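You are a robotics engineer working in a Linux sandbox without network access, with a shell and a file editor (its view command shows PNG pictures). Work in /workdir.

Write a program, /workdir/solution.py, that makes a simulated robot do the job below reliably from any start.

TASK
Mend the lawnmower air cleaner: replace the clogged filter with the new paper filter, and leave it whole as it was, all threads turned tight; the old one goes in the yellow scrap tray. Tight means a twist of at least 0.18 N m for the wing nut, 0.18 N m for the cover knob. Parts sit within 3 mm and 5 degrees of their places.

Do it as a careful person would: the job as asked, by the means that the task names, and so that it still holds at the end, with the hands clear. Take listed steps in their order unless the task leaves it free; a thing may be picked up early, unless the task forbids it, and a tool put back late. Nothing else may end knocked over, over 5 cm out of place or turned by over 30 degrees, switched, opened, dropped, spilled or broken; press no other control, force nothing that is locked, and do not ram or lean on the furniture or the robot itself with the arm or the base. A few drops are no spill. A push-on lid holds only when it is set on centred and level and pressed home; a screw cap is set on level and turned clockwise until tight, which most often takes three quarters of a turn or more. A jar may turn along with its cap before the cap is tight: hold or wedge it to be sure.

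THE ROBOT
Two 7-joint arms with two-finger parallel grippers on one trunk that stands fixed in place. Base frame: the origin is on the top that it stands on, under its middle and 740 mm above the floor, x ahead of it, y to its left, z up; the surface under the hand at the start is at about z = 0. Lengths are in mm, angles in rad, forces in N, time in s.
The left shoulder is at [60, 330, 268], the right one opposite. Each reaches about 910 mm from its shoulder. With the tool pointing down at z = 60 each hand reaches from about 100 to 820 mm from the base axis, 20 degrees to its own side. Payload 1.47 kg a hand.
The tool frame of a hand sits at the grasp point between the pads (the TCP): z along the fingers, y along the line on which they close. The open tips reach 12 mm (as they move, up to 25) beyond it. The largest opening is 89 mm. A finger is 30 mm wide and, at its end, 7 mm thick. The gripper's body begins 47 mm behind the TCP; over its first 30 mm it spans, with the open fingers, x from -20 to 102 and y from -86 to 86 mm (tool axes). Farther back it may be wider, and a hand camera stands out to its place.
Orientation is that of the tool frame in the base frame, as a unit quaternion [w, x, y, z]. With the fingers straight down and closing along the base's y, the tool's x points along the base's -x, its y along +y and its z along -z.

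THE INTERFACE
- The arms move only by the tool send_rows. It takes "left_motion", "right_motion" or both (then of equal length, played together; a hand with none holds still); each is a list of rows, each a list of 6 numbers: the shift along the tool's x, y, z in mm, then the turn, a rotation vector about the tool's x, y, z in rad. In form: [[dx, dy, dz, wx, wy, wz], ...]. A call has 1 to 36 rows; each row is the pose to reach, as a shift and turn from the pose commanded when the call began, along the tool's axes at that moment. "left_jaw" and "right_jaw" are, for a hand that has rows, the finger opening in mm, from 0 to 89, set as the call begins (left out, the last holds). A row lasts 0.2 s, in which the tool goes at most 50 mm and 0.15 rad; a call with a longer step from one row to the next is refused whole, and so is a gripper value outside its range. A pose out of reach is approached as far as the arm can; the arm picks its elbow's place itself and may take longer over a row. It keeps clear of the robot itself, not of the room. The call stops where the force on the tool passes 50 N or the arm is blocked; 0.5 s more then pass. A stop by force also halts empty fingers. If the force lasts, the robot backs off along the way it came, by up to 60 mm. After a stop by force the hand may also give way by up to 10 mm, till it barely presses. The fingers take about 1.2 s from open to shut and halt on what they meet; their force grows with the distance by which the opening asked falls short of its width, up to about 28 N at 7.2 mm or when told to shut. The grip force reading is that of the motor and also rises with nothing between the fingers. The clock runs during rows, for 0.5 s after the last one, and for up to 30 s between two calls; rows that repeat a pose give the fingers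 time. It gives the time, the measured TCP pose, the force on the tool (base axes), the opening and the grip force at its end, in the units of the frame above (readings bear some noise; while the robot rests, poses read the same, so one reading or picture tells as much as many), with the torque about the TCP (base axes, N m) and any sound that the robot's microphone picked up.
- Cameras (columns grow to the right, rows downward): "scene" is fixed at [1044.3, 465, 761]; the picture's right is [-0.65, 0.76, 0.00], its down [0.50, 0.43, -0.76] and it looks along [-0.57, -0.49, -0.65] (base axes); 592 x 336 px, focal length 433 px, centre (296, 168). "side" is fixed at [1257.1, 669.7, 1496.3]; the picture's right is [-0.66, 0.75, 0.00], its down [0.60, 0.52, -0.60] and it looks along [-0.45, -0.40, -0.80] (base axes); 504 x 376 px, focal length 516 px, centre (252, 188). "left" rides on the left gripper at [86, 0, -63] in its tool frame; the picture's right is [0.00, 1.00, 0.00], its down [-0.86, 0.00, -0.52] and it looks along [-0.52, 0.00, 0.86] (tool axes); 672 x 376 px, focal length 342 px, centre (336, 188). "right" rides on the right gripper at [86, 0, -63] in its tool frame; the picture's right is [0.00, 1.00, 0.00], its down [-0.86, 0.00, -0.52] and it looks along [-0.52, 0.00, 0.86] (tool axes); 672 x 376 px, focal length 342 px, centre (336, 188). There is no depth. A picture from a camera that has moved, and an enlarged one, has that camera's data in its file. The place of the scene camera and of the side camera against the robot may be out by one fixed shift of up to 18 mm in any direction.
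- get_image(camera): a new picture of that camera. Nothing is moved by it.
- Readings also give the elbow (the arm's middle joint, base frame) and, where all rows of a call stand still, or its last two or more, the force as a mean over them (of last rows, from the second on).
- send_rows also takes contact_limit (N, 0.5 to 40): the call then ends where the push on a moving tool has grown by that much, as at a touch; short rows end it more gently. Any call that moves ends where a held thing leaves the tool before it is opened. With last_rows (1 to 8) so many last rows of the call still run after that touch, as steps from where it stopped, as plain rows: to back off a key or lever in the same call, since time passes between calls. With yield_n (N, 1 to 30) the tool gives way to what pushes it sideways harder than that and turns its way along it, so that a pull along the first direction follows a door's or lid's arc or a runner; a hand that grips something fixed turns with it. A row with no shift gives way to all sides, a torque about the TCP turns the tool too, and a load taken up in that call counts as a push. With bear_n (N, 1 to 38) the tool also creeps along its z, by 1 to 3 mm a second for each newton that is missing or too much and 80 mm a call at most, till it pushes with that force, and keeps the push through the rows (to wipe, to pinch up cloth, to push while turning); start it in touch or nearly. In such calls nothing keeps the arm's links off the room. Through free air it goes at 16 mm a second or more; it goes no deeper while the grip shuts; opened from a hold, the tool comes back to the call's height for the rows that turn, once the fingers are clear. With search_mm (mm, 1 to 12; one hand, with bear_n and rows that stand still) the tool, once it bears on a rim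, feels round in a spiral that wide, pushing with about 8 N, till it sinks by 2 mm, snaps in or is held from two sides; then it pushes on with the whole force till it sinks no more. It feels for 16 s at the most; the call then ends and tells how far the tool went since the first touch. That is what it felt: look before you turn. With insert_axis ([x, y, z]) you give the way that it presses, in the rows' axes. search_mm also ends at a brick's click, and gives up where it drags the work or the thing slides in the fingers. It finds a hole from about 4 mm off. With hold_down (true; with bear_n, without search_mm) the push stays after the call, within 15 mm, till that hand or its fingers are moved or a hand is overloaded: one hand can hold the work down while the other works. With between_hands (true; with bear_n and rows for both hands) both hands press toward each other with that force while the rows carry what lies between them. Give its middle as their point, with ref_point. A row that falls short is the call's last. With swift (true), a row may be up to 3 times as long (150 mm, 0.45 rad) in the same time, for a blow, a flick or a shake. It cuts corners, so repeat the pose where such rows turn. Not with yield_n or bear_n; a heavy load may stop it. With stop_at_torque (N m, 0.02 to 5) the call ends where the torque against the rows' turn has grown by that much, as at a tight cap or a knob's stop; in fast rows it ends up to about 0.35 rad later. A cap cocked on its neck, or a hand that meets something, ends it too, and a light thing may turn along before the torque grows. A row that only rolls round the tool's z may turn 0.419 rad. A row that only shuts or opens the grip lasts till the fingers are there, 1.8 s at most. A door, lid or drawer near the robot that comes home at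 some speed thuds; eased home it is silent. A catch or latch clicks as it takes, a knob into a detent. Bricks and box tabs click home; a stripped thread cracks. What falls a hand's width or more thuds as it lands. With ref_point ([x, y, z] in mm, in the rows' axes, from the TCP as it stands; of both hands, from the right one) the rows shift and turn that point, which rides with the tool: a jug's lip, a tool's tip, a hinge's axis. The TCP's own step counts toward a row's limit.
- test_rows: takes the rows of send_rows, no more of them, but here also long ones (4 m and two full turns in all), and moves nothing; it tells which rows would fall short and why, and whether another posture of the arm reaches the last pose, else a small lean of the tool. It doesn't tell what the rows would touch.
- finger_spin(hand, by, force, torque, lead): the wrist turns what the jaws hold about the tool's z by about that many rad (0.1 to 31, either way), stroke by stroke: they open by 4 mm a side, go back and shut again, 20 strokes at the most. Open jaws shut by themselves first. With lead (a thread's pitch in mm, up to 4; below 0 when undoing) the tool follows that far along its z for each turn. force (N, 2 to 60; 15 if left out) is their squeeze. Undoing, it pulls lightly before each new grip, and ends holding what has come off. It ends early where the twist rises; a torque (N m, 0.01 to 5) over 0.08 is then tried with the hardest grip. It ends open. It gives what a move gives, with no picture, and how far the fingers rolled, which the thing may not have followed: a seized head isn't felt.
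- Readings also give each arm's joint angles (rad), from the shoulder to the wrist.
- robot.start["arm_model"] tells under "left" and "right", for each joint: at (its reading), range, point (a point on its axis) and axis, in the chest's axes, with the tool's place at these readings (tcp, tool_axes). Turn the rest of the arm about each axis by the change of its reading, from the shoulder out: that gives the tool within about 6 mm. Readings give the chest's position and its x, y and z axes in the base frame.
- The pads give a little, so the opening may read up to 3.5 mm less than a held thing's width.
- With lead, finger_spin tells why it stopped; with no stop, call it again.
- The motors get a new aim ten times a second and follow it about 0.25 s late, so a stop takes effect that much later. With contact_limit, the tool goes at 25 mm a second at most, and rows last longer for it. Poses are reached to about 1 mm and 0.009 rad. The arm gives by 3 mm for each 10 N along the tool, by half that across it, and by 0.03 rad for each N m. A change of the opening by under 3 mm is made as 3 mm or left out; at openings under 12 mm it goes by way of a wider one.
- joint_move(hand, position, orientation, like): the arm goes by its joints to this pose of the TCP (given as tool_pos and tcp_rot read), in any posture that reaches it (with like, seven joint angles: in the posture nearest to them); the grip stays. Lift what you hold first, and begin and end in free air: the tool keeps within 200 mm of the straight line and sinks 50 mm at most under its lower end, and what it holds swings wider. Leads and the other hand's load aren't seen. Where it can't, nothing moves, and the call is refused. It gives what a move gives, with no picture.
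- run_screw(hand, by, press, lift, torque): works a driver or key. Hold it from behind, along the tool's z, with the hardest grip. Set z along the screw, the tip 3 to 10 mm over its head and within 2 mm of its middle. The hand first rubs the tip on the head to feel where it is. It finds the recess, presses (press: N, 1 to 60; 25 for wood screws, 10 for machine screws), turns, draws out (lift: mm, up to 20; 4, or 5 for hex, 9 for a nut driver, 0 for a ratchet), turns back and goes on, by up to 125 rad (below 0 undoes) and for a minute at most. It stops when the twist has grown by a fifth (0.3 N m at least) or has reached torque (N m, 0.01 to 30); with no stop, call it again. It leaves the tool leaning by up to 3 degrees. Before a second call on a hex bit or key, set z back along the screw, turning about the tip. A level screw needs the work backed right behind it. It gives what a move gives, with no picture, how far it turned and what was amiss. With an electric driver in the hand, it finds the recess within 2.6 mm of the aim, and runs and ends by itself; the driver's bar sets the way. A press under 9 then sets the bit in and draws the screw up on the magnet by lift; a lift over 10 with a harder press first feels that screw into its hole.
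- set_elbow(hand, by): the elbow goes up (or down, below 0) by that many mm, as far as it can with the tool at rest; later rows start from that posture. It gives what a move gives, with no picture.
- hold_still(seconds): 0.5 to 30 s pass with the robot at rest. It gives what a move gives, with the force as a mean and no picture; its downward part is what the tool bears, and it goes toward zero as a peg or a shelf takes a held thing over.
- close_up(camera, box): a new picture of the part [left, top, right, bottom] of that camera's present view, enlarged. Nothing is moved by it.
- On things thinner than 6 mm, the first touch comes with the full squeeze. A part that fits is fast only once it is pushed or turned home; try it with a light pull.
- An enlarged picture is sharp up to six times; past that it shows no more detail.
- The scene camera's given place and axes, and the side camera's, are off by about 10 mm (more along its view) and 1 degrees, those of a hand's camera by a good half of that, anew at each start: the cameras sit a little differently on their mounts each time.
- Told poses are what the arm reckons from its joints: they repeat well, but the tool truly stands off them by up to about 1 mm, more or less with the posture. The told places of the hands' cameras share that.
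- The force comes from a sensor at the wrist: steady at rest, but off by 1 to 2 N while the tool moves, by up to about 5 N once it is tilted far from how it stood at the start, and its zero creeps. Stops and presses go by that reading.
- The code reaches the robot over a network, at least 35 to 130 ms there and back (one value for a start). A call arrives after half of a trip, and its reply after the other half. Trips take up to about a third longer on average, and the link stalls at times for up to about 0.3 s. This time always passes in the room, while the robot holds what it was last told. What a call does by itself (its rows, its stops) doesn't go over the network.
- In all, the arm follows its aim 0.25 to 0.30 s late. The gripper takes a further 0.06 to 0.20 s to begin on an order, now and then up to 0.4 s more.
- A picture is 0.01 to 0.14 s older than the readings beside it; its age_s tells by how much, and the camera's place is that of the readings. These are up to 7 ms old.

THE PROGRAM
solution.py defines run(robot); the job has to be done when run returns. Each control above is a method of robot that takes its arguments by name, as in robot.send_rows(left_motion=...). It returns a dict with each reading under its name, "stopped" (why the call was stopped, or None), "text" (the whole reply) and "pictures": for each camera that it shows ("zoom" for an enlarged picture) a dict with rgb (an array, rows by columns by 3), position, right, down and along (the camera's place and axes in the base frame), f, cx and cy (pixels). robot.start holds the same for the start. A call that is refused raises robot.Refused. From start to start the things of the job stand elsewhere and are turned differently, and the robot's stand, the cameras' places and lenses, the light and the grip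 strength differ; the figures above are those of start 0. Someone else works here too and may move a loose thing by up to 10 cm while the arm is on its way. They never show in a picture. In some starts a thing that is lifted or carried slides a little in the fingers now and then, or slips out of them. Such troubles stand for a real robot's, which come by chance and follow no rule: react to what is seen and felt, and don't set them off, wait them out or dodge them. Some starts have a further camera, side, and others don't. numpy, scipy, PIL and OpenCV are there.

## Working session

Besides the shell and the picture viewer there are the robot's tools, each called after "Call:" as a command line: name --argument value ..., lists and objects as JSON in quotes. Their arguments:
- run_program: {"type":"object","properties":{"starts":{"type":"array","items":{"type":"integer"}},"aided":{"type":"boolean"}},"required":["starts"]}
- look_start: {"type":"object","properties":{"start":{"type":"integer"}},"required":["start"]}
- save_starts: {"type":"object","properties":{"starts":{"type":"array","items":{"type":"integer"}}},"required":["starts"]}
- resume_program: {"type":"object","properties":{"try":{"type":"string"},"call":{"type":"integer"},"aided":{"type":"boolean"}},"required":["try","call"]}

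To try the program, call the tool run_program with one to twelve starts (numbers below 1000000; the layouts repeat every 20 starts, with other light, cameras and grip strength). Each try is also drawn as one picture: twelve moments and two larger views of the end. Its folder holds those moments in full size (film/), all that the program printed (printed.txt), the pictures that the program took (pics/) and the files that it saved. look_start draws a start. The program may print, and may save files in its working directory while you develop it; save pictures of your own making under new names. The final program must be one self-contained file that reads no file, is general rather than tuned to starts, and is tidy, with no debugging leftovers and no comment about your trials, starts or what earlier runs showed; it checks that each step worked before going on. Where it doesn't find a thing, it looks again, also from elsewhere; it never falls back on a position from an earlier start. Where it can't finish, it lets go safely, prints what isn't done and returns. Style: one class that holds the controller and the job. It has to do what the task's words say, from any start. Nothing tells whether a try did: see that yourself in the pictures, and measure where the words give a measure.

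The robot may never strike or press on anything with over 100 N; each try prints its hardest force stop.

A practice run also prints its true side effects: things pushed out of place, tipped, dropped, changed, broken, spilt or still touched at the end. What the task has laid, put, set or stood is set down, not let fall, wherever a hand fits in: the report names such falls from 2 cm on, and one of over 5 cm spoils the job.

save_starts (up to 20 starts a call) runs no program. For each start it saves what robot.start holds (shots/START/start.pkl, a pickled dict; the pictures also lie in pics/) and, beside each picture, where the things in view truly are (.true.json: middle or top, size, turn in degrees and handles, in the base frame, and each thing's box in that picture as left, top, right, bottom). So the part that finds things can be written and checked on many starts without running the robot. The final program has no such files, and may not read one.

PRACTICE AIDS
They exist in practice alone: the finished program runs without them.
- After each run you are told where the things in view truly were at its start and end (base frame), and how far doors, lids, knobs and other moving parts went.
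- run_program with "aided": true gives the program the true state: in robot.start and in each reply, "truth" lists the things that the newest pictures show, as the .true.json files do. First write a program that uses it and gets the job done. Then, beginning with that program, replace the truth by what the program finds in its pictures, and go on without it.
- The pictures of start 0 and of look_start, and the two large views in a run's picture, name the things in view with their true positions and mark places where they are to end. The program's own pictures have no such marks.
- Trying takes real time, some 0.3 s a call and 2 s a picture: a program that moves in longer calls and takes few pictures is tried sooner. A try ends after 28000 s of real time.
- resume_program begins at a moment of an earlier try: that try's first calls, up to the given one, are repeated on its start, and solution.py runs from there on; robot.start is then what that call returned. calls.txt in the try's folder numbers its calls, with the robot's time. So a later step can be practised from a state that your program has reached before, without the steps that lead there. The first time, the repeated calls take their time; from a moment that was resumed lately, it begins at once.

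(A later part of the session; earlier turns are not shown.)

```bash
cd /workdir && cat dbg2.py
```

```text
import pickle, traceback, time
NAMES={'knob':'cover knob','cover':'air filter cover','nut':'wing nut','old filter':'clogged filter','new filter':'paper filter','carburettor':'mower carburettor','tray':'yellow scrap tray','leaflet':'leaflet'}
SKIP=('play','order','run','<module>','_run_module_as_main','_run_code','attempt','f','wrapped')
QUIET=False
class Spy:
    def __init__(s,robot):
        s.r=robot; s.start=robot.start; s.Refused=robot.Refused; s.truth={}; s.n=0; s.f=open('trace.txt','w'); s.job=None; s.pics=[]; s.last={}; s.t=0
        s.take(robot.start)
        for k,p in robot.start['pictures'].items(): s.keep('start '+k,p,robot.start)
    def keep(s,tag,p,state):
        q=dict(p); q['rgb']=cv2.imencode('.png',p['rgb'])[1]; j=s.job
        s.pics.append(dict(tag=tag,n=s.n,pic=q,truth=dict(s.truth),now=list(s.now),held=j and j.held,hand=j and j.hand,state={k:v for k,v in state.items() if k not in ('pictures','truth','text')},
             job=j and {k:pickle.loads(pickle.dumps(getattr(j,k))) for k in ('mount','main','hand','stack','places','unsure','held','grip','aim','wall','astray')}))
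    def take(s,r):
        s.now={}
        for t in r.get('truth') or []:
            for k,v in NAMES.items():
                if t['name']==v and ('centre' in t or k not in s.now):
                    s.now[k]=s.truth[k]=t
    def __getattr__(s,name):
        def f(**k):
            j=s.job; h=j.hand
            fr=[x.name for x in traceback.extract_stack()[:-1] if x.name not in SKIP][-4:]
            try: r=getattr(s.r,name)(**k)
            except s.Refused as e:
                print('REFUSED',name,'/'.join(fr),e,file=s.f,flush=True); raise
            s.n+=1; s.t=r.get('time',s.t); s.take(r)
            if name in ('get_image','close_up'):
                for c,p in r['pictures'].items(): s.keep('/'.join(fr),p,{**j.state,**r})
            if h+'_tool_pos' in r:
                p=np.array(r[h+'_tool_pos']); w,x,y,z=r[h+'_tcp_rot']; R=Rotation.from_quat([x,y,z,w]).as_matrix()
                inh=''
                if j.held in s.now:
                    t=s.now[j.held]; inh=f" in-hand {np.round(R.T@(np.array(t['centre'])-p),0)} tilt {t['tilt']} yaw {t['yaw']}"
                    q=R.T@(np.array(t['centre'])-p); old=s.last.get('inhand')
                    if old and old[0]==j.held and name=='send_rows' and j.held not in j.stack and abs(q-old[1]).max()>2.2 and not QUIET: print('   SLID',j.held,np.round(old[1]),np.round(q),'w',r[h+'_gripper_width'],'call',s.n,r['time'],'/'.join(fr))
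                    s.last['inhand']=(j.held,q)
                elif not j.held: s.last['inhand']=None
                print(s.n,r.get('time'),name,h[0],'/'.join(fr),p,'lean',round(float(np.arccos(np.clip(-R[2,2],-1,1))),2),'q',np.round(r[h+'_joint angles'][4:],1),'elb',np.round(r[h+'_elbow']),'F',r[h+'_wrist_force'],'Tz',r[h+'_ft_torque'][2],'w',r[h+'_gripper_width'],j.held,inh,(r['stopped'] or '')[:150],[l for l in r['text'].split('\n') if not l.startswith(('time','left_','right_','chest','left j','right j','stopped','hardest','stops so'))] or '',file=s.f,flush=True)
            else: print(s.n,name,'/'.join(fr),r.get('text','')[:200],file=s.f,flush=True)
            for k_,t in s.now.items():
                c=np.array(t.get('centre',t.get('top')))
                if k_ in s.last and k_!=j.held and np.linalg.norm((c-s.last[k_])[:2])>4 and k_!=getattr(s,'was',None): QUIET or print('   MOVED',k_,s.last[k_],'->',c,t.get('tilt'),'call',s.n,'/'.join(fr)); print('   MOVED',k_,s.last[k_],c,file=s.f)
                s.last[k_]=c
            s.was=j.held
            return r
        return f
class Watched(Job):
    def note(s,what,x):
        if isinstance(x,list):
            t=s.robot.truth.get({'calibration':'carburettor','nut on stud':'nut'}.get(what,what))
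            c=np.array(t.get('centre',t.get('top')))[:2] if t else np.zeros(2)
            x=' | '.join(f"{a:.2f} {b:.2f} d{np.round(p[:2]-c,1)} h{np.degrees(p[2]):.0f}/{t and t['yaw']} tip{p[3]:.1f} z{p[4]:.0f}" for a,b,p in x)
        print('   NOTE',what,x,file=s.robot.f,flush=True)
    def attempt(s,step,*a):
        print('STEP',step.__name__,a,file=s.robot.f,flush=True)
        def wrapped(*b):
            try: return step(*b)
            except (RuntimeError,s.robot.Refused) as e:
                print('  at call',s.robot.n,'/'.join(x.name for x in traceback.extract_tb(e.__traceback__) if x.name not in SKIP),end=' '); print('TROUBLE',e,file=s.robot.f,flush=True); raise
        return Job.attempt(s,wrapped,*a)
    def recover(s):
        try: return Job.recover(s)
        except (RuntimeError,s.robot.Refused) as e:
            print('  at call',s.robot.n,'/'.join(x.name for x in traceback.extract_tb(e.__traceback__) if x.name not in SKIP),end=' '); print('TROUBLE',e,file=s.robot.f,flush=True); raise
def run(robot):
    spy=Spy(robot); job=Watched(spy); spy.job=job; t0=time.process_time()
    try: job.run()
    except Exception as e:
        print('CRASH',spy.n,repr(e)[:200],[(x.name,x.lineno) for x in traceback.extract_tb(e.__traceback__)])
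    print('main',job.main,'calls',spy.n,'sim',spy.t,'cpu',round(time.process_time()-t0))
    pickle.dump(spy.pics,open('pics.pkl','wb'))
```

```bash
cd /workdir && sed -n 420,900p job2.py
```

```text
    def reaches(self, p, R, back):
        """Whether the arm can hop to `back` mm short of this pose and go in from there."""
        poses = self.route(self.way_to(p - back * R[:, 2], R, 0) + [p], R, 45)
        poses = poses[::-(len(poses) // 36 + 1)][::-1]
        return "fall short" not in self.robot.test_rows(**self.rows(poses))["text"]

    def slide(self, target, limit, step=5):
        """Go straight to target, gently; returns whether something was touched on the way."""
        p, R = self.aim[self.hand]
        n = max(1, int(np.ceil(np.linalg.norm(target - p) / step)))
        stop = self.play([(p + (target - p) * i / n, R) for i in range(1, n + 1)], contact_limit=limit)
        if stop and "as was asked" not in stop:
            raise RuntimeError(stop)
        if stop:
            way = (target - p) / np.linalg.norm(target - p)
            self.aim[self.hand] = p + way * (way @ (self.tool(self.hand)[0] - p)), R
        return bool(stop)

    def twist(self, z, roll, step=0.38):
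        """Poses that roll the hand on the stud's axis while it goes to height z."""
        p, R = self.aim[self.hand]
        first, stud = self.roll(self.hand, p, R), self.places["carburettor"]
        n = max(1, int(np.ceil(abs(roll - first) / step)))
        return [(at(stud, p[2] + (z - p[2]) * i / n), self.axes(self.hand, at(stud, z), first + (roll - first) * i / n))
                for i in range(1, n + 1)]

    def jaws(self, opening):
        self.play([self.aim[self.hand]], opening)
        return self.state[self.hand + "_gripper_width"]

    def stow(self):
        """Put the hand in use out of the other one's way."""
        hand = self.hand
        side = np.sign(self.shoulder[hand][1])
        spots = [at(self.shoulder[hand] + r * turn(side * a)[:, 0], 400) for r in (340, 470) for a in np.arange(-0.4, 1.45, 0.2)]
        poses = [(p, self.axes(hand, p, roll)) for p in spots for roll in np.linspace(-2, 2, 9) if abs(p[1]) < 680]
        P, R = map(np.array, zip(*poses))
        cost = self.strain(hand, P, R, 89) + np.maximum(0, 190 - self.wall_gap(P)) / 10
        cost -= (np.linalg.norm(P[:, :2] - self.places["carburettor"][:2], axis=1) + self.radius(hand, P)) / 200
        self.hop(*poses[np.argmin(cost)], 89)
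        if self.wall_gap(self.shoulder[hand]) > 450:
            self.order("set_elbow", hand=hand, by=150)

    def use(self, hand):
        if hand != self.hand:
            self.stow()
            self.hand = hand

    # ---- Seeing

    def view(self, picture, hand):
        """A picture with its camera, maps from -1 to 1 of each colour, and what of the robot is in the way."""
        rgb = cv2.GaussianBlur(picture["rgb"].astype(np.float32), (0, 0), 0.9)
        r, g, b = np.log(rgb + 4).transpose(2, 0, 1)
        rg, gb, light = r - g, g - b, (r + g + b) / 3
        brown = (rg > 0.1) & (gb > 0.1) & (abs(rg - gb) < 0.35) & (light > 3)
        tint, cast, level = [np.median(m[brown]) for m in (r - b, gb - rg, light)] if brown.any() else (0.55, 0.0, 4.3)
        warm = (r - b) / tint
        around = cv2.medianBlur(np.clip(warm[::8, ::8] * 100, 45, 130).astype(np.uint8), 15) / 100
        plain = 0.22 + cast + rg - gb  # neither green nor yellow
        maps = dict(red=(rg - gb - 0.3) / 0.15, yellow=(gb - rg - 0.6) / 0.25, green=(0.22 * tint - rg) / 0.12,
                    grey=np.minimum((0.62 - warm / cv2.resize(around, rgb.shape[1::-1])) / 0.3, plain / 0.12),
                    black=np.minimum.reduce([(-1.9 - np.log(np.maximum(warm * np.exp(light - level), 0.02))) / 0.8,
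                                             (plain + 0.05) / 0.15, (level + 0.4 - light) / 0.25]),
                    white=np.minimum((0.6 - abs(warm)) / 0.2, (light - level - 0.1) / 0.25))
        maps["wood"] = -np.maximum.reduce([(0.55 - warm) / 0.2, maps["yellow"], maps["red"], maps["green"]])
        p, R = self.tool(hand)
        gap = self.state[hand + "_gripper_width"] / 2
        own = [p + np.vstack([block((-13, 13), (s * (gap - 2), s * (gap + 11)), [28 - 13 * (gap / 44.5) ** 3]),
                              block((-20, 20), (s * (gap - 2), s * (gap + 30)), [-35])]) @ R.T for s in (-1, 1)]
        for arm in HANDS:
            joints = [at(self.shoulder[arm], 0), self.shoulder[arm], np.array(self.state[arm + "_elbow"])]
            own += [np.vstack([lathe((45, -30), (r, 0), (45, 30))[::2] + q for q in np.linspace(a, b, 6)])
                    for r, a, b in zip((65, 85), joints, joints[1:])]
        return dict(hand=hand, rgb=rgb, position=np.array(picture["position"], float), f=picture["f"], own=own + MAST,
                    centre=np.array([picture["cx"], picture["cy"]]) - 0.5,
                    axes=np.array([picture[k] for k in ("right", "down", "along")], float),
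                    maps={colour: np.clip(m, -1, 1).astype(np.float32) for colour, m in maps.items()})

    def look(self):
        return self.view(self.order("get_image", camera=self.hand)["pictures"][self.hand], self.hand)

    def project(self, view, points, mount=None):
        """Pixels and depths of points."""
        mount = self.mount[view["hand"]] if mount is None else mount
        q = ((points - view["position"]) @ view["axes"].T - mount[:3]) @ cv2.Rodrigues(mount[3:])[0]
        return view["centre"] + view["f"] * q[..., :2] / np.maximum(q[..., 2:], 1), q[..., 2]

    def paint(self, canvas, pixels, value):
        if len(pixels) > 2:
            hull = cv2.convexHull(np.round(np.clip(pixels, -8000, 8000) * 16).astype(np.int32))
            cv2.fillConvexPoly(canvas, hull, value, shift=4)

    def stack_in_doubt(self):
        """Whether a large part has fallen on the stud, or is lost and may have."""
        return any(part and part not in self.places and "pitch" not in PARTS[part] for part in (*self.unsure, self.astray))

    def masked(self, view, *but):
        """The view with the robot and all known things masked out, but for the things named."""
        hidden = list(view["own"])
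        for name, pose in self.places.items():
            local = []
            if name == "carburettor" and name not in but:
                local = BODY + [LABEL] * ("knob" not in but)
                hidden += [points for part in self.stack for points in self.solids(part, pose + (0, 0, 0, 0, PARTS[part]["seat"]))]
            elif but == (name,) == ("carburettor",):
                local = [lathe((42, 76), (42, 190))] * self.stack_in_doubt()
            elif name == "tray":
                local = TRAY_WALLS * ("nut" in but)  # their gleam looks like metal
            elif name == "leaflet" and self.unsure:
                local = [EASEL]
            elif name not in (*but, *self.unsure):
                hidden += self.solids(name, pose)
            hidden += [points @ turn(pose[2]).T + at(pose, 0) for points in local]
        if self.held and view["hand"] == self.hand:
            (p, R), (foot, axes), part = self.tool(self.hand), self.grip, PARTS[self.held]
            hull = lathe((part["radius"] + 3, -6), (part["radius"] + 3, part["height"]))
            hidden.append(p + (foot + hull @ axes.T) @ R.T)
        seen = np.ones(view["rgb"].shape[:2], np.uint8)
        for points in hidden:
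            pixels, depth = self.project(view, points)
            self.paint(seen, pixels[depth > 20], 0)
        return dict(view, seen=seen, maps={colour: m * seen for colour, m in view["maps"].items()})

    def frame(self, name, pose):
        """The foot and the axes of a thing that rests at this pose."""
        R, points = turn(pose[2], pose[3]), CORNERS[name]
        if name == "nut" and abs(pose[3]) == PI / 2:  # it rolls onto one wing or the other
            R = R @ turn(0.37 * np.sign(pose[3]))
        return at(pose[:2] - R[:2, 2] * points[:, 2].max() / 2, pose[4] - (points @ R[2]).min()), R

    def solids(self, name, pose):
        foot, R = self.frame(name, pose)
        return [foot + points @ R.T for _, points in SHAPES[name][1]]

    def pieces(self, name, pose):
        """(colour, amount of it, points) for each piece of a thing and of what shows with it on the stud."""
        group = {name: pose}
        if name == "carburettor":
            shown = self.stack[self.stack.index("cover"):] if "cover" in self.stack else self.stack[:1]
            group.update({part: [*pose[:4], PARTS[part]["seat"]] for part in shown}, stud=[*pose[:4], BASE])
        elif pose[4] >= PERCH:
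            group.update(stud=[*self.places["carburettor"][:4], BASE])
        return [(SHAPES[part][0], value, points) for part, place in group.items()
                for (value, _), points in zip(SHAPES[part][1], self.solids(part, place))]

    def likeness(self, view, colour, pieces):
        """How well a colour fills the pieces' outline and ends at it, from -1 to 1."""
        shown = []
        for own, value, points in sorted(pieces, key=lambda piece: -np.linalg.norm(piece[2].mean(axis=0) - view["position"])):
            pixels, depth = self.project(view, points)
            shown.append((value * (own == colour), pixels[depth > 20]))
        corners = np.concatenate([pixels for value, pixels in shown if value])
        if len(corners) < 3:
            return 0.0
        size = np.array(view["seen"].shape[::-1])
        low, high = np.maximum(corners.min(axis=0), -size / 2), np.minimum(corners.max(axis=0), 1.5 * size)
        if (np.minimum(high, size) <= np.maximum(low, 0)).any():
            return 0.0
        zoom = 72 / (high - low).max()
        origin = (low + high) / 2 - 47.5 / zoom
        mask = np.zeros((192, 192), np.uint8)
        for value, pixels in shown:
            self.paint(mask, (pixels - origin) * 2 * zoom + 0.5, int(255 * value))
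        mask = cv2.resize(mask, (96, 96), interpolation=cv2.INTER_AREA) / np.float32(255)
        blur = cv2.GaussianBlur(mask, (0, 0), 3.5)
        patch = cv2.warpAffine(view["maps"][colour], zoom * np.column_stack([np.eye(2), -origin]), (96, 96))
        inner, outer = mask * (1.04 - blur), (1 - mask) * blur
        return float((inner * patch).sum() / (inner.sum() + 1) - (outer * patch).sum() / (outer.sum() + 1)) / 2

    def round(self, name, pose):
        return name in PARTS and name != "nut" and abs(np.sin(pose[3])) < 0.1

    def match(self, views, name, seeds, tries):
        """The (likeness, pose) pairs reached from the most promising seeds, best first."""
        colours = [SHAPES[name][0]] + ["red"] * (name == "carburettor" and bool(self.stack) and not self.stack_in_doubt())

        def cost(pose):
            pieces = self.pieces(name, pose)
            return -sum(self.likeness(view, colour, pieces) for view in views for colour in colours) / len(colours)

        results = []
        for seed in sorted(seeds, key=cost)[:tries]:
            n = 2 if self.round(name, seed) else 3
            steps = np.diag([SIZES[name] / 14, SIZES[name] / 14, 0.15, 0, 0])[:n]
            best = minimize(lambda x: cost(seed + x @ steps), np.zeros(n), method="Nelder-Mead",
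                            options=dict(initial_simplex=np.eye(n + 1, n, -1), xatol=0.03, fatol=1, maxfev=120))
            results.append((-best.fun, seed + best.x @ steps))
        return sorted(results, key=lambda result: -result[0])

    def edges(self, view, name, pose, reach):
        """Points of the visible outlines, their normals in the picture, the best edge near each and its strength."""
        seen = cv2.erode(view["seen"], np.ones((7, 7)), borderValue=0)
        marks = []
        for _, _, points in sorted(self.pieces(name, pose), key=lambda piece: np.linalg.norm(piece[2].mean(axis=0) - view["position"])):
            pixels = np.clip(self.project(view, points)[0], -2000, 2000)
            ring = cv2.convexHull(pixels.astype(np.float32), returnPoints=False)[:, 0]
            ring = np.append(ring, ring[0])
            sides = np.diff(pixels[ring], axis=0)
            run = np.append(0, np.cumsum(np.linalg.norm(sides, axis=1) + 1e-6))
            t = np.arange(0.5, run[-1], np.clip(run[-1] / 60, 2, 8))
            spots = np.column_stack([np.interp(t, run, c) for c in points[ring].T])
            normals = (sides / np.diff(run)[:, None])[np.searchsorted(run, t) - 1] @ [[0, 1], [-1, 0]]
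            on = self.project(view, spots)[0]
            u, v = np.clip(np.round(on), 0, np.array(seen.shape[::-1]) - 1).astype(int).T
            marks.append(np.hstack([spots, normals, on])[seen[v, u] > 0])
            self.paint(seen, pixels, 0)
        spots, normals, on = np.split(np.concatenate(marks), [3, 5], axis=1)
        if not len(spots):
            return spots, normals, on, np.zeros(0)
        offsets = np.arange(-reach - 1, reach + 1.1, 0.25)
        lines = cv2.remap(view["rgb"], (on[:, None] + offsets[:, None] * normals[:, None]).astype(np.float32), None, cv2.INTER_CUBIC)
        step = np.linalg.norm(lines[:, 6:] - lines[:, :-6], axis=2)
        contrast = step / (step + 0.12 * np.linalg.norm(lines.mean(axis=1), axis=1)[:, None] + 4)
        crest = (step[:, 1:-1] >= step[:, 2:]) & (step[:, 1:-1] >= step[:, :-2])
        strength = crest * contrast[:, 1:-1] ** 2 * np.exp(-(offsets[4:-4] / reach) ** 2)
        return spots, normals, on + offsets[4:-4][strength.argmax(axis=1), None] * normals, strength.max(axis=1)

    def refine(self, views, name, pose, slack=10.0, calibrate=False):
        """Fit outlines to the pictures' edges, and the camera's mount too if asked: (how well, pose)."""
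        hand = views[0]["hand"]
        scale = np.array([slack, slack, 1e-3 if self.round(name, pose) else 0.5, 5, 5, 12, 0.008, 0.008, 0.008])[:9 if calibrate else 3]
        for reach in (9, 9, 7, 5, 4, 3, 2, 2) if calibrate else (5, 3, 2):
            marks = []
            for view in views:
                own = pose
                if reach > 5:
                    own = self.match([view], name, [pose + [*shift, 0, 0] for shift in block((-8, 0, 8), (-8, 0, 8), [0])], 1)[0][1]
                spots, *rest = self.edges(view, name, own, reach)
                marks.append((view, (spots - at(own, 0)) @ turn(own[2] - pose[2]), *rest))

            def misses(x):
                R, shift, mount = turn(x[2]), at(pose[:2] + x[:2], 0), x[3:] if calibrate else None
                return np.concatenate([((self.project(view, spots @ R.T + shift, mount)[0] - pixels) * normals).sum(axis=1)
                                       for view, spots, normals, pixels, _ in marks])

            weights = np.concatenate([mark[-1] for mark in marks])
            x = np.append(np.zeros(3), self.mount[hand])[:len(scale)]
            for spread in (reach, reach / 2, reach / 3):
                miss = misses(x)
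                slopes = np.column_stack([(misses(x + 0.01 * step) - miss) * 100 for step in np.diag(scale)])
                pull = slopes.T * weights / (1 + (miss / spread) ** 2) ** 2
                x = x - scale * np.linalg.solve(pull @ slopes + 3 * np.eye(len(x)), pull @ miss + 3 * x / scale)
            quality = (weights / (1 + misses(x) ** 2)).sum() / (len(weights) + 10)
            pose = pose + [*x[:3], 0, 0]
            if calibrate:
                self.mount[hand] = x[3:]
        return quality, pose

    def pinpoint(self, views, name, pose):
        starts = [pose + [x, y, a, 0, 0] for x, y in ((0, 0), (2.5, 0), (-2.5, 0), (0, 2.5), (0, -2.5))
                  for a in ((-0.3, 0, 0.3) if name == "nut" else [0])]
        return max((self.refine(views, name, start) for start in starts), key=lambda result: result[0])

    def from_above(self, view, image, z, grid):
        """What an image of the view shows at the points of a grid at height z."""
        pixels, depth = self.project(view, np.concatenate([grid, 0 * grid[..., :1] + z], axis=-1))
        pixels[depth < 20] = -9
        return cv2.remap(image, pixels.astype(np.float32), None, cv2.INTER_LINEAR)

    def blobs(self, views, name, perch=0):
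        """Places on the bench, or at the height of a perch, that show a patch of the thing's colour and size."""
        cell = max(2.5, SIZES[name] / 16)
        grid = np.stack(np.meshgrid(np.arange(-150, 1000, cell), np.arange(-800, 800, cell), indexing="ij"), axis=-1)
        z = 10 if name == "carburettor" else perch + 0.65 * CORNERS[name][:, 2].max()
        found = sum(np.maximum(0, self.from_above(view, view["maps"][SHAPES[name][0]], z, grid)) for view in views)
        spread = SIZES[name] / 4 / cell
        patches = cv2.GaussianBlur(found, (0, 0), spread) - cv2.GaussianBlur(found, (0, 0), 2.5 * spread)
        peaks = (patches == cv2.dilate(patches, np.ones((9, 9)))) & (patches > 0.01)
        if name != "leaflet":
            peaks &= (self.wall_gap(grid) > -10) & (np.linalg.norm(grid, axis=2) > 75)
        return grid[peaks][np.argsort(-patches[peaks])]

    def seeds(self, name, spot, perch=0):
        """Groups of like poses to try for a thing near a spot."""
        spots = spot + [(0, 0), (1, 0), (-1, 0), (0, 1), (0, -1)] * np.array(SIZES[name] / 5)
        floors, groups = np.full(5, perch), []
        for below, half, height in (("carburettor", (95, 70), PLATE), ("tray", (70, 50), 4)):
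            if name in PARTS and below in self.places and not perch:
                pose = self.places[below]
                floors += height * (abs((spots - pose[:2]) @ turn(pose[2])[:2, :2]) < half).all(axis=1)
        for tip in [0] + PARTS[name]["tips"] if name in self.unsure else [self.places[name][3] if name in self.places else 0]:
            headings = np.arange(6).reshape(1, 6) * PI / 6
            if tip % PI:
                headings = np.arange(12).reshape(4, 3) * PI / 6
            elif name == "leaflet":
                headings = np.arctan2(spot[1], spot[0] - 200) + headings - 2.9
            elif name == "carburettor" and name in self.places:
                headings = self.places[name][2] + headings - PI / 3
            elif name in PARTS and name != "nut":
                headings = [[0]]
            groups += [[np.array([*xy, heading, tip, floor]) for xy in spots for heading in group] for group in headings for floor in np.unique(floors)]
        return groups

    def novelty(self, views, name, spot):
        """Below 0 where something of a part's colour was all along. The nut, which mirrors what is near it, gets credit for being new."""
        grid, z = spot[:2] + np.mgrid[-1:1:25j, -1:1:25j].T * PARTS[name]["radius"], PARTS[name]["height"] / 2
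        colour = SHAPES[name][0]
        now, before = (np.median([np.maximum(0, self.from_above(view, view["maps"][shade], z, grid)).mean() for view in group
                                  if self.from_above(view, view["seen"], z, grid).mean() > 0.5] or [0.05])
                       for group, shade in ((views, colour), (self.first_views, colour.replace("black", "grey"))))
        if name == "nut":  # it fills no more than a third of the square around it
            return np.clip(1.5 * min(now, 0.6 - now) - 3 * before, -0.3, 0.3)
        return np.clip(1.5 * now - 3 * before, -0.3, 0)

    def fits(self, views, name, groups, tries=1):
        """(likeness, edge fit, pose) of the best matches from groups of seeds."""
        matches = [(likeness, pose) for seeds in groups for likeness, pose in self.match(views, name, seeds, tries)
                   if pose[4] < PERCH or np.linalg.norm((pose - self.places["carburettor"])[:2]) < 30]
        results = []
        for likeness, pose in sorted(matches, key=lambda found: -found[0])[:4 * len(views)]:
            novelty = self.novelty(views, name, pose) if name in PARTS and pose[4] < PERCH else 0
            results.append((likeness / len(views) + novelty, *self.pinpoint(views, name, pose)))
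        self.note(name, results)
        return results

    def best(self, results):
        """The best of such fits, as (score, pose)."""
        return max(((likeness + 2 * edges, pose) for likeness, edges, pose in results), key=lambda result: result[0], default=(0, None))

    def detect(self, view, name):
        """The pose of a known thing in a view, or None: first where it was last seen, then anywhere."""
        views, last = [self.masked(view, name)], self.places[name]
        least = {"nut": (0.15, 0.22), "tray": (0.2, 0.08)}.get(name, (0.2, 0.17))
        headings = np.arange(6) * PI / 6 if name == "nut" and not last[3] else [0]
        there = [[last + [x, y, a, 0, 0] for x, y, _ in block((-0.1, 0, 0.1), (-0.1, 0, 0.1), [0]) * SIZES[name] for a in headings]]
        anywhere = [seeds for spot in self.blobs(views, name)[:8] for seeds in self.seeds(name, spot)]
        for groups in (there, anywhere):
            results = [fit for fit in self.fits(views, name, groups, 2) if fit[0] > least[0] and fit[1] > least[1]]
            if results:
                return self.best(results)[1]
        return None

    def shows_hole(self, views, pose):
        """Whether the knob's upper face has a dark spot in its middle."""
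        foot, axes = self.frame("knob", pose)
        face = foot + 18.5 * axes[:, 2]
        grid, depths = face[:2] + np.mgrid[-12:12.1:0.5, -12:12.1:0.5].T, []
        for view in views:
            light = np.log(self.from_above(view, view["rgb"][..., 1].copy(), face[2], grid) + 4)
            spot = cv2.GaussianBlur(light, (0, 0), 2)
            depths.append((cv2.morphologyEx(spot, cv2.MORPH_CLOSE, np.ones((17, 17))) - spot)[18:31, 18:31].max())
        self.note("hole", np.round(depths, 2))
        return max(depths) > 0.58

    def note(self, *what):
        pass

    def on_stud(self, name):
        """Look whether a part is on the stud: its pose there, or None."""
        views = [self.view_carburettor(roll) for roll in ((-0.8, 0.8) if name == "nut" else [0.0])]
        views = [self.masked(view, name, "carburettor") for view in views]
        seat = np.array([*self.places["carburettor"][:2], 0, 0, PARTS[name]["seat"]])
        if name == "nut":
            found = [self.refine(views, name, seat + (0, 0, heading, 0, height), 1)
                     for heading in np.arange(12) * PI / 12 for height in (0, 7)]
        else:
            poses = [seat + (0, 0, 0, 0, height) for height in range(0, 45, 4)]
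            found = [(self.likeness(views[0], SHAPES[name][0], self.pieces(name, pose)), pose) for pose in poses]
        score, pose = max(found, key=lambda result: result[0])
        self.note(name, [(-1, score, pose)])
        return pose if score > {"knob": 0.12, "nut": 0.21}.get(name, 0.28) else None

    def tour(self, near):
        """Yields views of the bench from one place after another, beginning above this one."""
        stops = []
        for hand in [self.hand] if self.held else HANDS:
            shoulder = self.shoulder[hand][:2]
            out = near[:2] - shoulder
            spots = [shoulder + out * np.clip(1, 300 / np.linalg.norm(out), 560 / np.linalg.norm(out))]
            spots += [shoulder + r * turn(a)[:2, 0] for r in (330, 560) for a in (-0.9, 0, 0.9)]
            stops += [(np.linalg.norm(spot - near[:2]) + 250 * (hand != self.hand), hand, at(spot, 320), roll)
                      for k, spot in enumerate(spots) for roll in ((1.6, -1.6) if k else (1.6, 0, -1.6))]
        for _, hand, p, roll in sorted(stops, key=lambda stop: stop[0]):
            R = self.axes(hand, p, roll)
            if self.strain(hand, p[None], R[None], 89)[0] < 3 and abs(p[1]) < 600:
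                self.use(hand)
                self.mind_wrist()
                if self.strain(hand, p[None], R[None], 89)[0] < 3 and self.reaches(p, R, 0):
                    self.hop(p, R, None if self.held else 89)
                    yield self.look()

    def find(self, name):
        """Look from elsewhere for a thing that isn't where it was."""
        for view in self.tour(self.places[name]):
            if self.locate(name, view) is not None:
                return
        raise RuntimeError(f"the {name} is nowhere to be seen")

    def locate(self, name, view=None):
        """Look for a thing from where the hand is, and note its pose."""
        pose = self.detect(view or self.look(), name)
        if pose is not None:
            self.places[name] = pose
        return pose

    def doubt(self, name):
        self.unsure.setdefault(name, self.aim[self.hand][0])

    def sightings(self, views, name, checked):
        """The (score, pose) of what looks like a lost part in each of these views, but for spots already checked."""
        found = []
        for view in (self.masked(view, name) for view in views):
            spots = [spot for spot in self.blobs([view], name) if np.linalg.norm(spot - self.unsure[name][:2]) < 450
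                     and all(np.linalg.norm(spot - other) > 25 for other in checked) and self.novelty([view], name, spot) > -0.1]
            found += [self.best(self.fits([view], name, self.seeds(name, spot))) for spot in spots[:5]]
        return found

    def perched(self, view, name):
        """Sightings of a small part that lies beside the stud, on top of what is on it."""
        perch = max((PARTS[part]["seat"] + PARTS[part]["height"] for part in self.stack if "pitch" not in PARTS[part]), default=BASE)
        views = [self.masked(view, name, *self.places)]
        spots = [spot for spot in self.blobs(views, name, perch) if np.linalg.norm(spot - self.places["carburettor"][:2]) < 30]
        return [self.best(self.fits(views, name, self.seeds(name, spot, perch))) for spot in spots[:2]]

    def look_around(self, name):
        """Views of a loose part from three sides that are open, as close as there is room."""
        target = at(self.places[name], self.places[name][4] + PARTS[name]["height"] / 2)
        hindered = np.linalg.norm((target - self.aim[OTHER[self.hand]][0])[:2]) < 200
        self.use(min(HANDS, key=lambda hand: abs(self.radius(hand, target) - 420) + (hand != self.hand) * (-400 if hindered else 200)))
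        heading, slope, z = block(np.arange(24) * PI / 12, (0.3, 0.6, 0.95), (120, 160, 210, 270)).T
        R = np.array([turn(h) @ DOWN for h in heading])
        rays = slope[:, None] * R[..., 0] + UP
        P = target + rays * (z + 63 - target[2])[:, None] - R @ (86, 0, -63)
        cost = self.strain(self.hand, P, R, 89) + z / 100 + 2 * abs(slope - 0.6) + 5 * (z < target[2] + 100)
        cost += np.maximum(0, np.maximum(130 - np.linalg.norm(P[:, :2], axis=1), -P[:, 0])) / 5  # not behind the mast
        sight = [self.gaps(target + rise * rays, R, np.zeros((1, 4)), self.columns(name))[1][:, 0] for rise in range(12, 160, 7)]
        cost += np.clip(14 - np.min(sight, axis=0), 0, 25) * 0.8
        views = []
        for _ in range(3):
            option = self.first_in_reach([(cost[i], P[i], R[i]) for i in np.argsort(cost)], 0)
            if option:
                self.hop(*option[1:], 89)
                views.append(self.look())
                cost += 1.5 * (1 + R[..., 0] @ option[2][:, 0]) ** 2 + 3 * (R[..., 0] @ option[2][:, 0] > 0.9)
        return views

    def make_out(self, views, name, rough):
        """The pose of a part near a rough one, from close views; None if it isn't there."""
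        perch = rough[4] * (rough[4] >= PERCH)
        views = [self.masked(view, *(self.places if perch else [name])) for view in views]
        spots = [rough[:2]] + [spot for spot in self.blobs(views, name, perch) if 8 < np.linalg.norm(spot - rough[:2]) < 40][:1]
        fits = self.fits(views, name, [seeds for spot in spots for seeds in self.seeds(name, spot, perch)])
        score, pose = self.best(fit for fit in fits if fit[0] > 0.15)
        if score < (0.5 if perch else 0.6):
            return None
        if name == "knob" and pose[3] < 1:
            pose += self.shows_hole(views, pose) * np.array([0, 0, PI, PI - 2 * pose[3], 0])
        elif name in ("knob", "new filter") and pose[3] == rough[3] == PI / 2:  # on its side, its two ends look alike
            pose[2] += PI * (np.cos((pose - rough)[2]) < 0)
        return pose

    def examine(self, name):
        """Find a part that may have fallen, on the stud or anywhere else, and tell how it lies."""
        self.searches += 1
        last, checked = self.places.pop(name, None), []
        if last is not None and self.searches % 4:
            sightings = [(1.0, last)]
        else:
            checked += [] if last is None else [last[:2]]  # what can never be lifted there is taken for a look-alike
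            self.stack, self.astray = [part for part in self.stack if part != name], None
            sightings = self.sightings([self.look()], name, checked)
            self.use(self.main)
            if self.on_stud(name) is not None:
                self.stack.append(name)
                self.astray = name
                del self.unsure[name]
                return
            if "pitch" in PARTS[name]:
                sightings += self.perched(self.look(), name)
        tour, bar = self.tour(self.unsure[name]), 0.85
        for _ in range(44):
            score, rough = max(sightings, key=lambda sighting: sighting[0], default=(0, None))
            if score < bar:
                sightings += self.sightings(itertools.islice(tour, 1), name, checked)
                bar -= 0.15 * (bar - 0.3)
                continue
            self.places[name] = rough
            views = self.look_around(name)
            pose = self.make_out(views, name, rough) if views else None
            if pose is not None:
```

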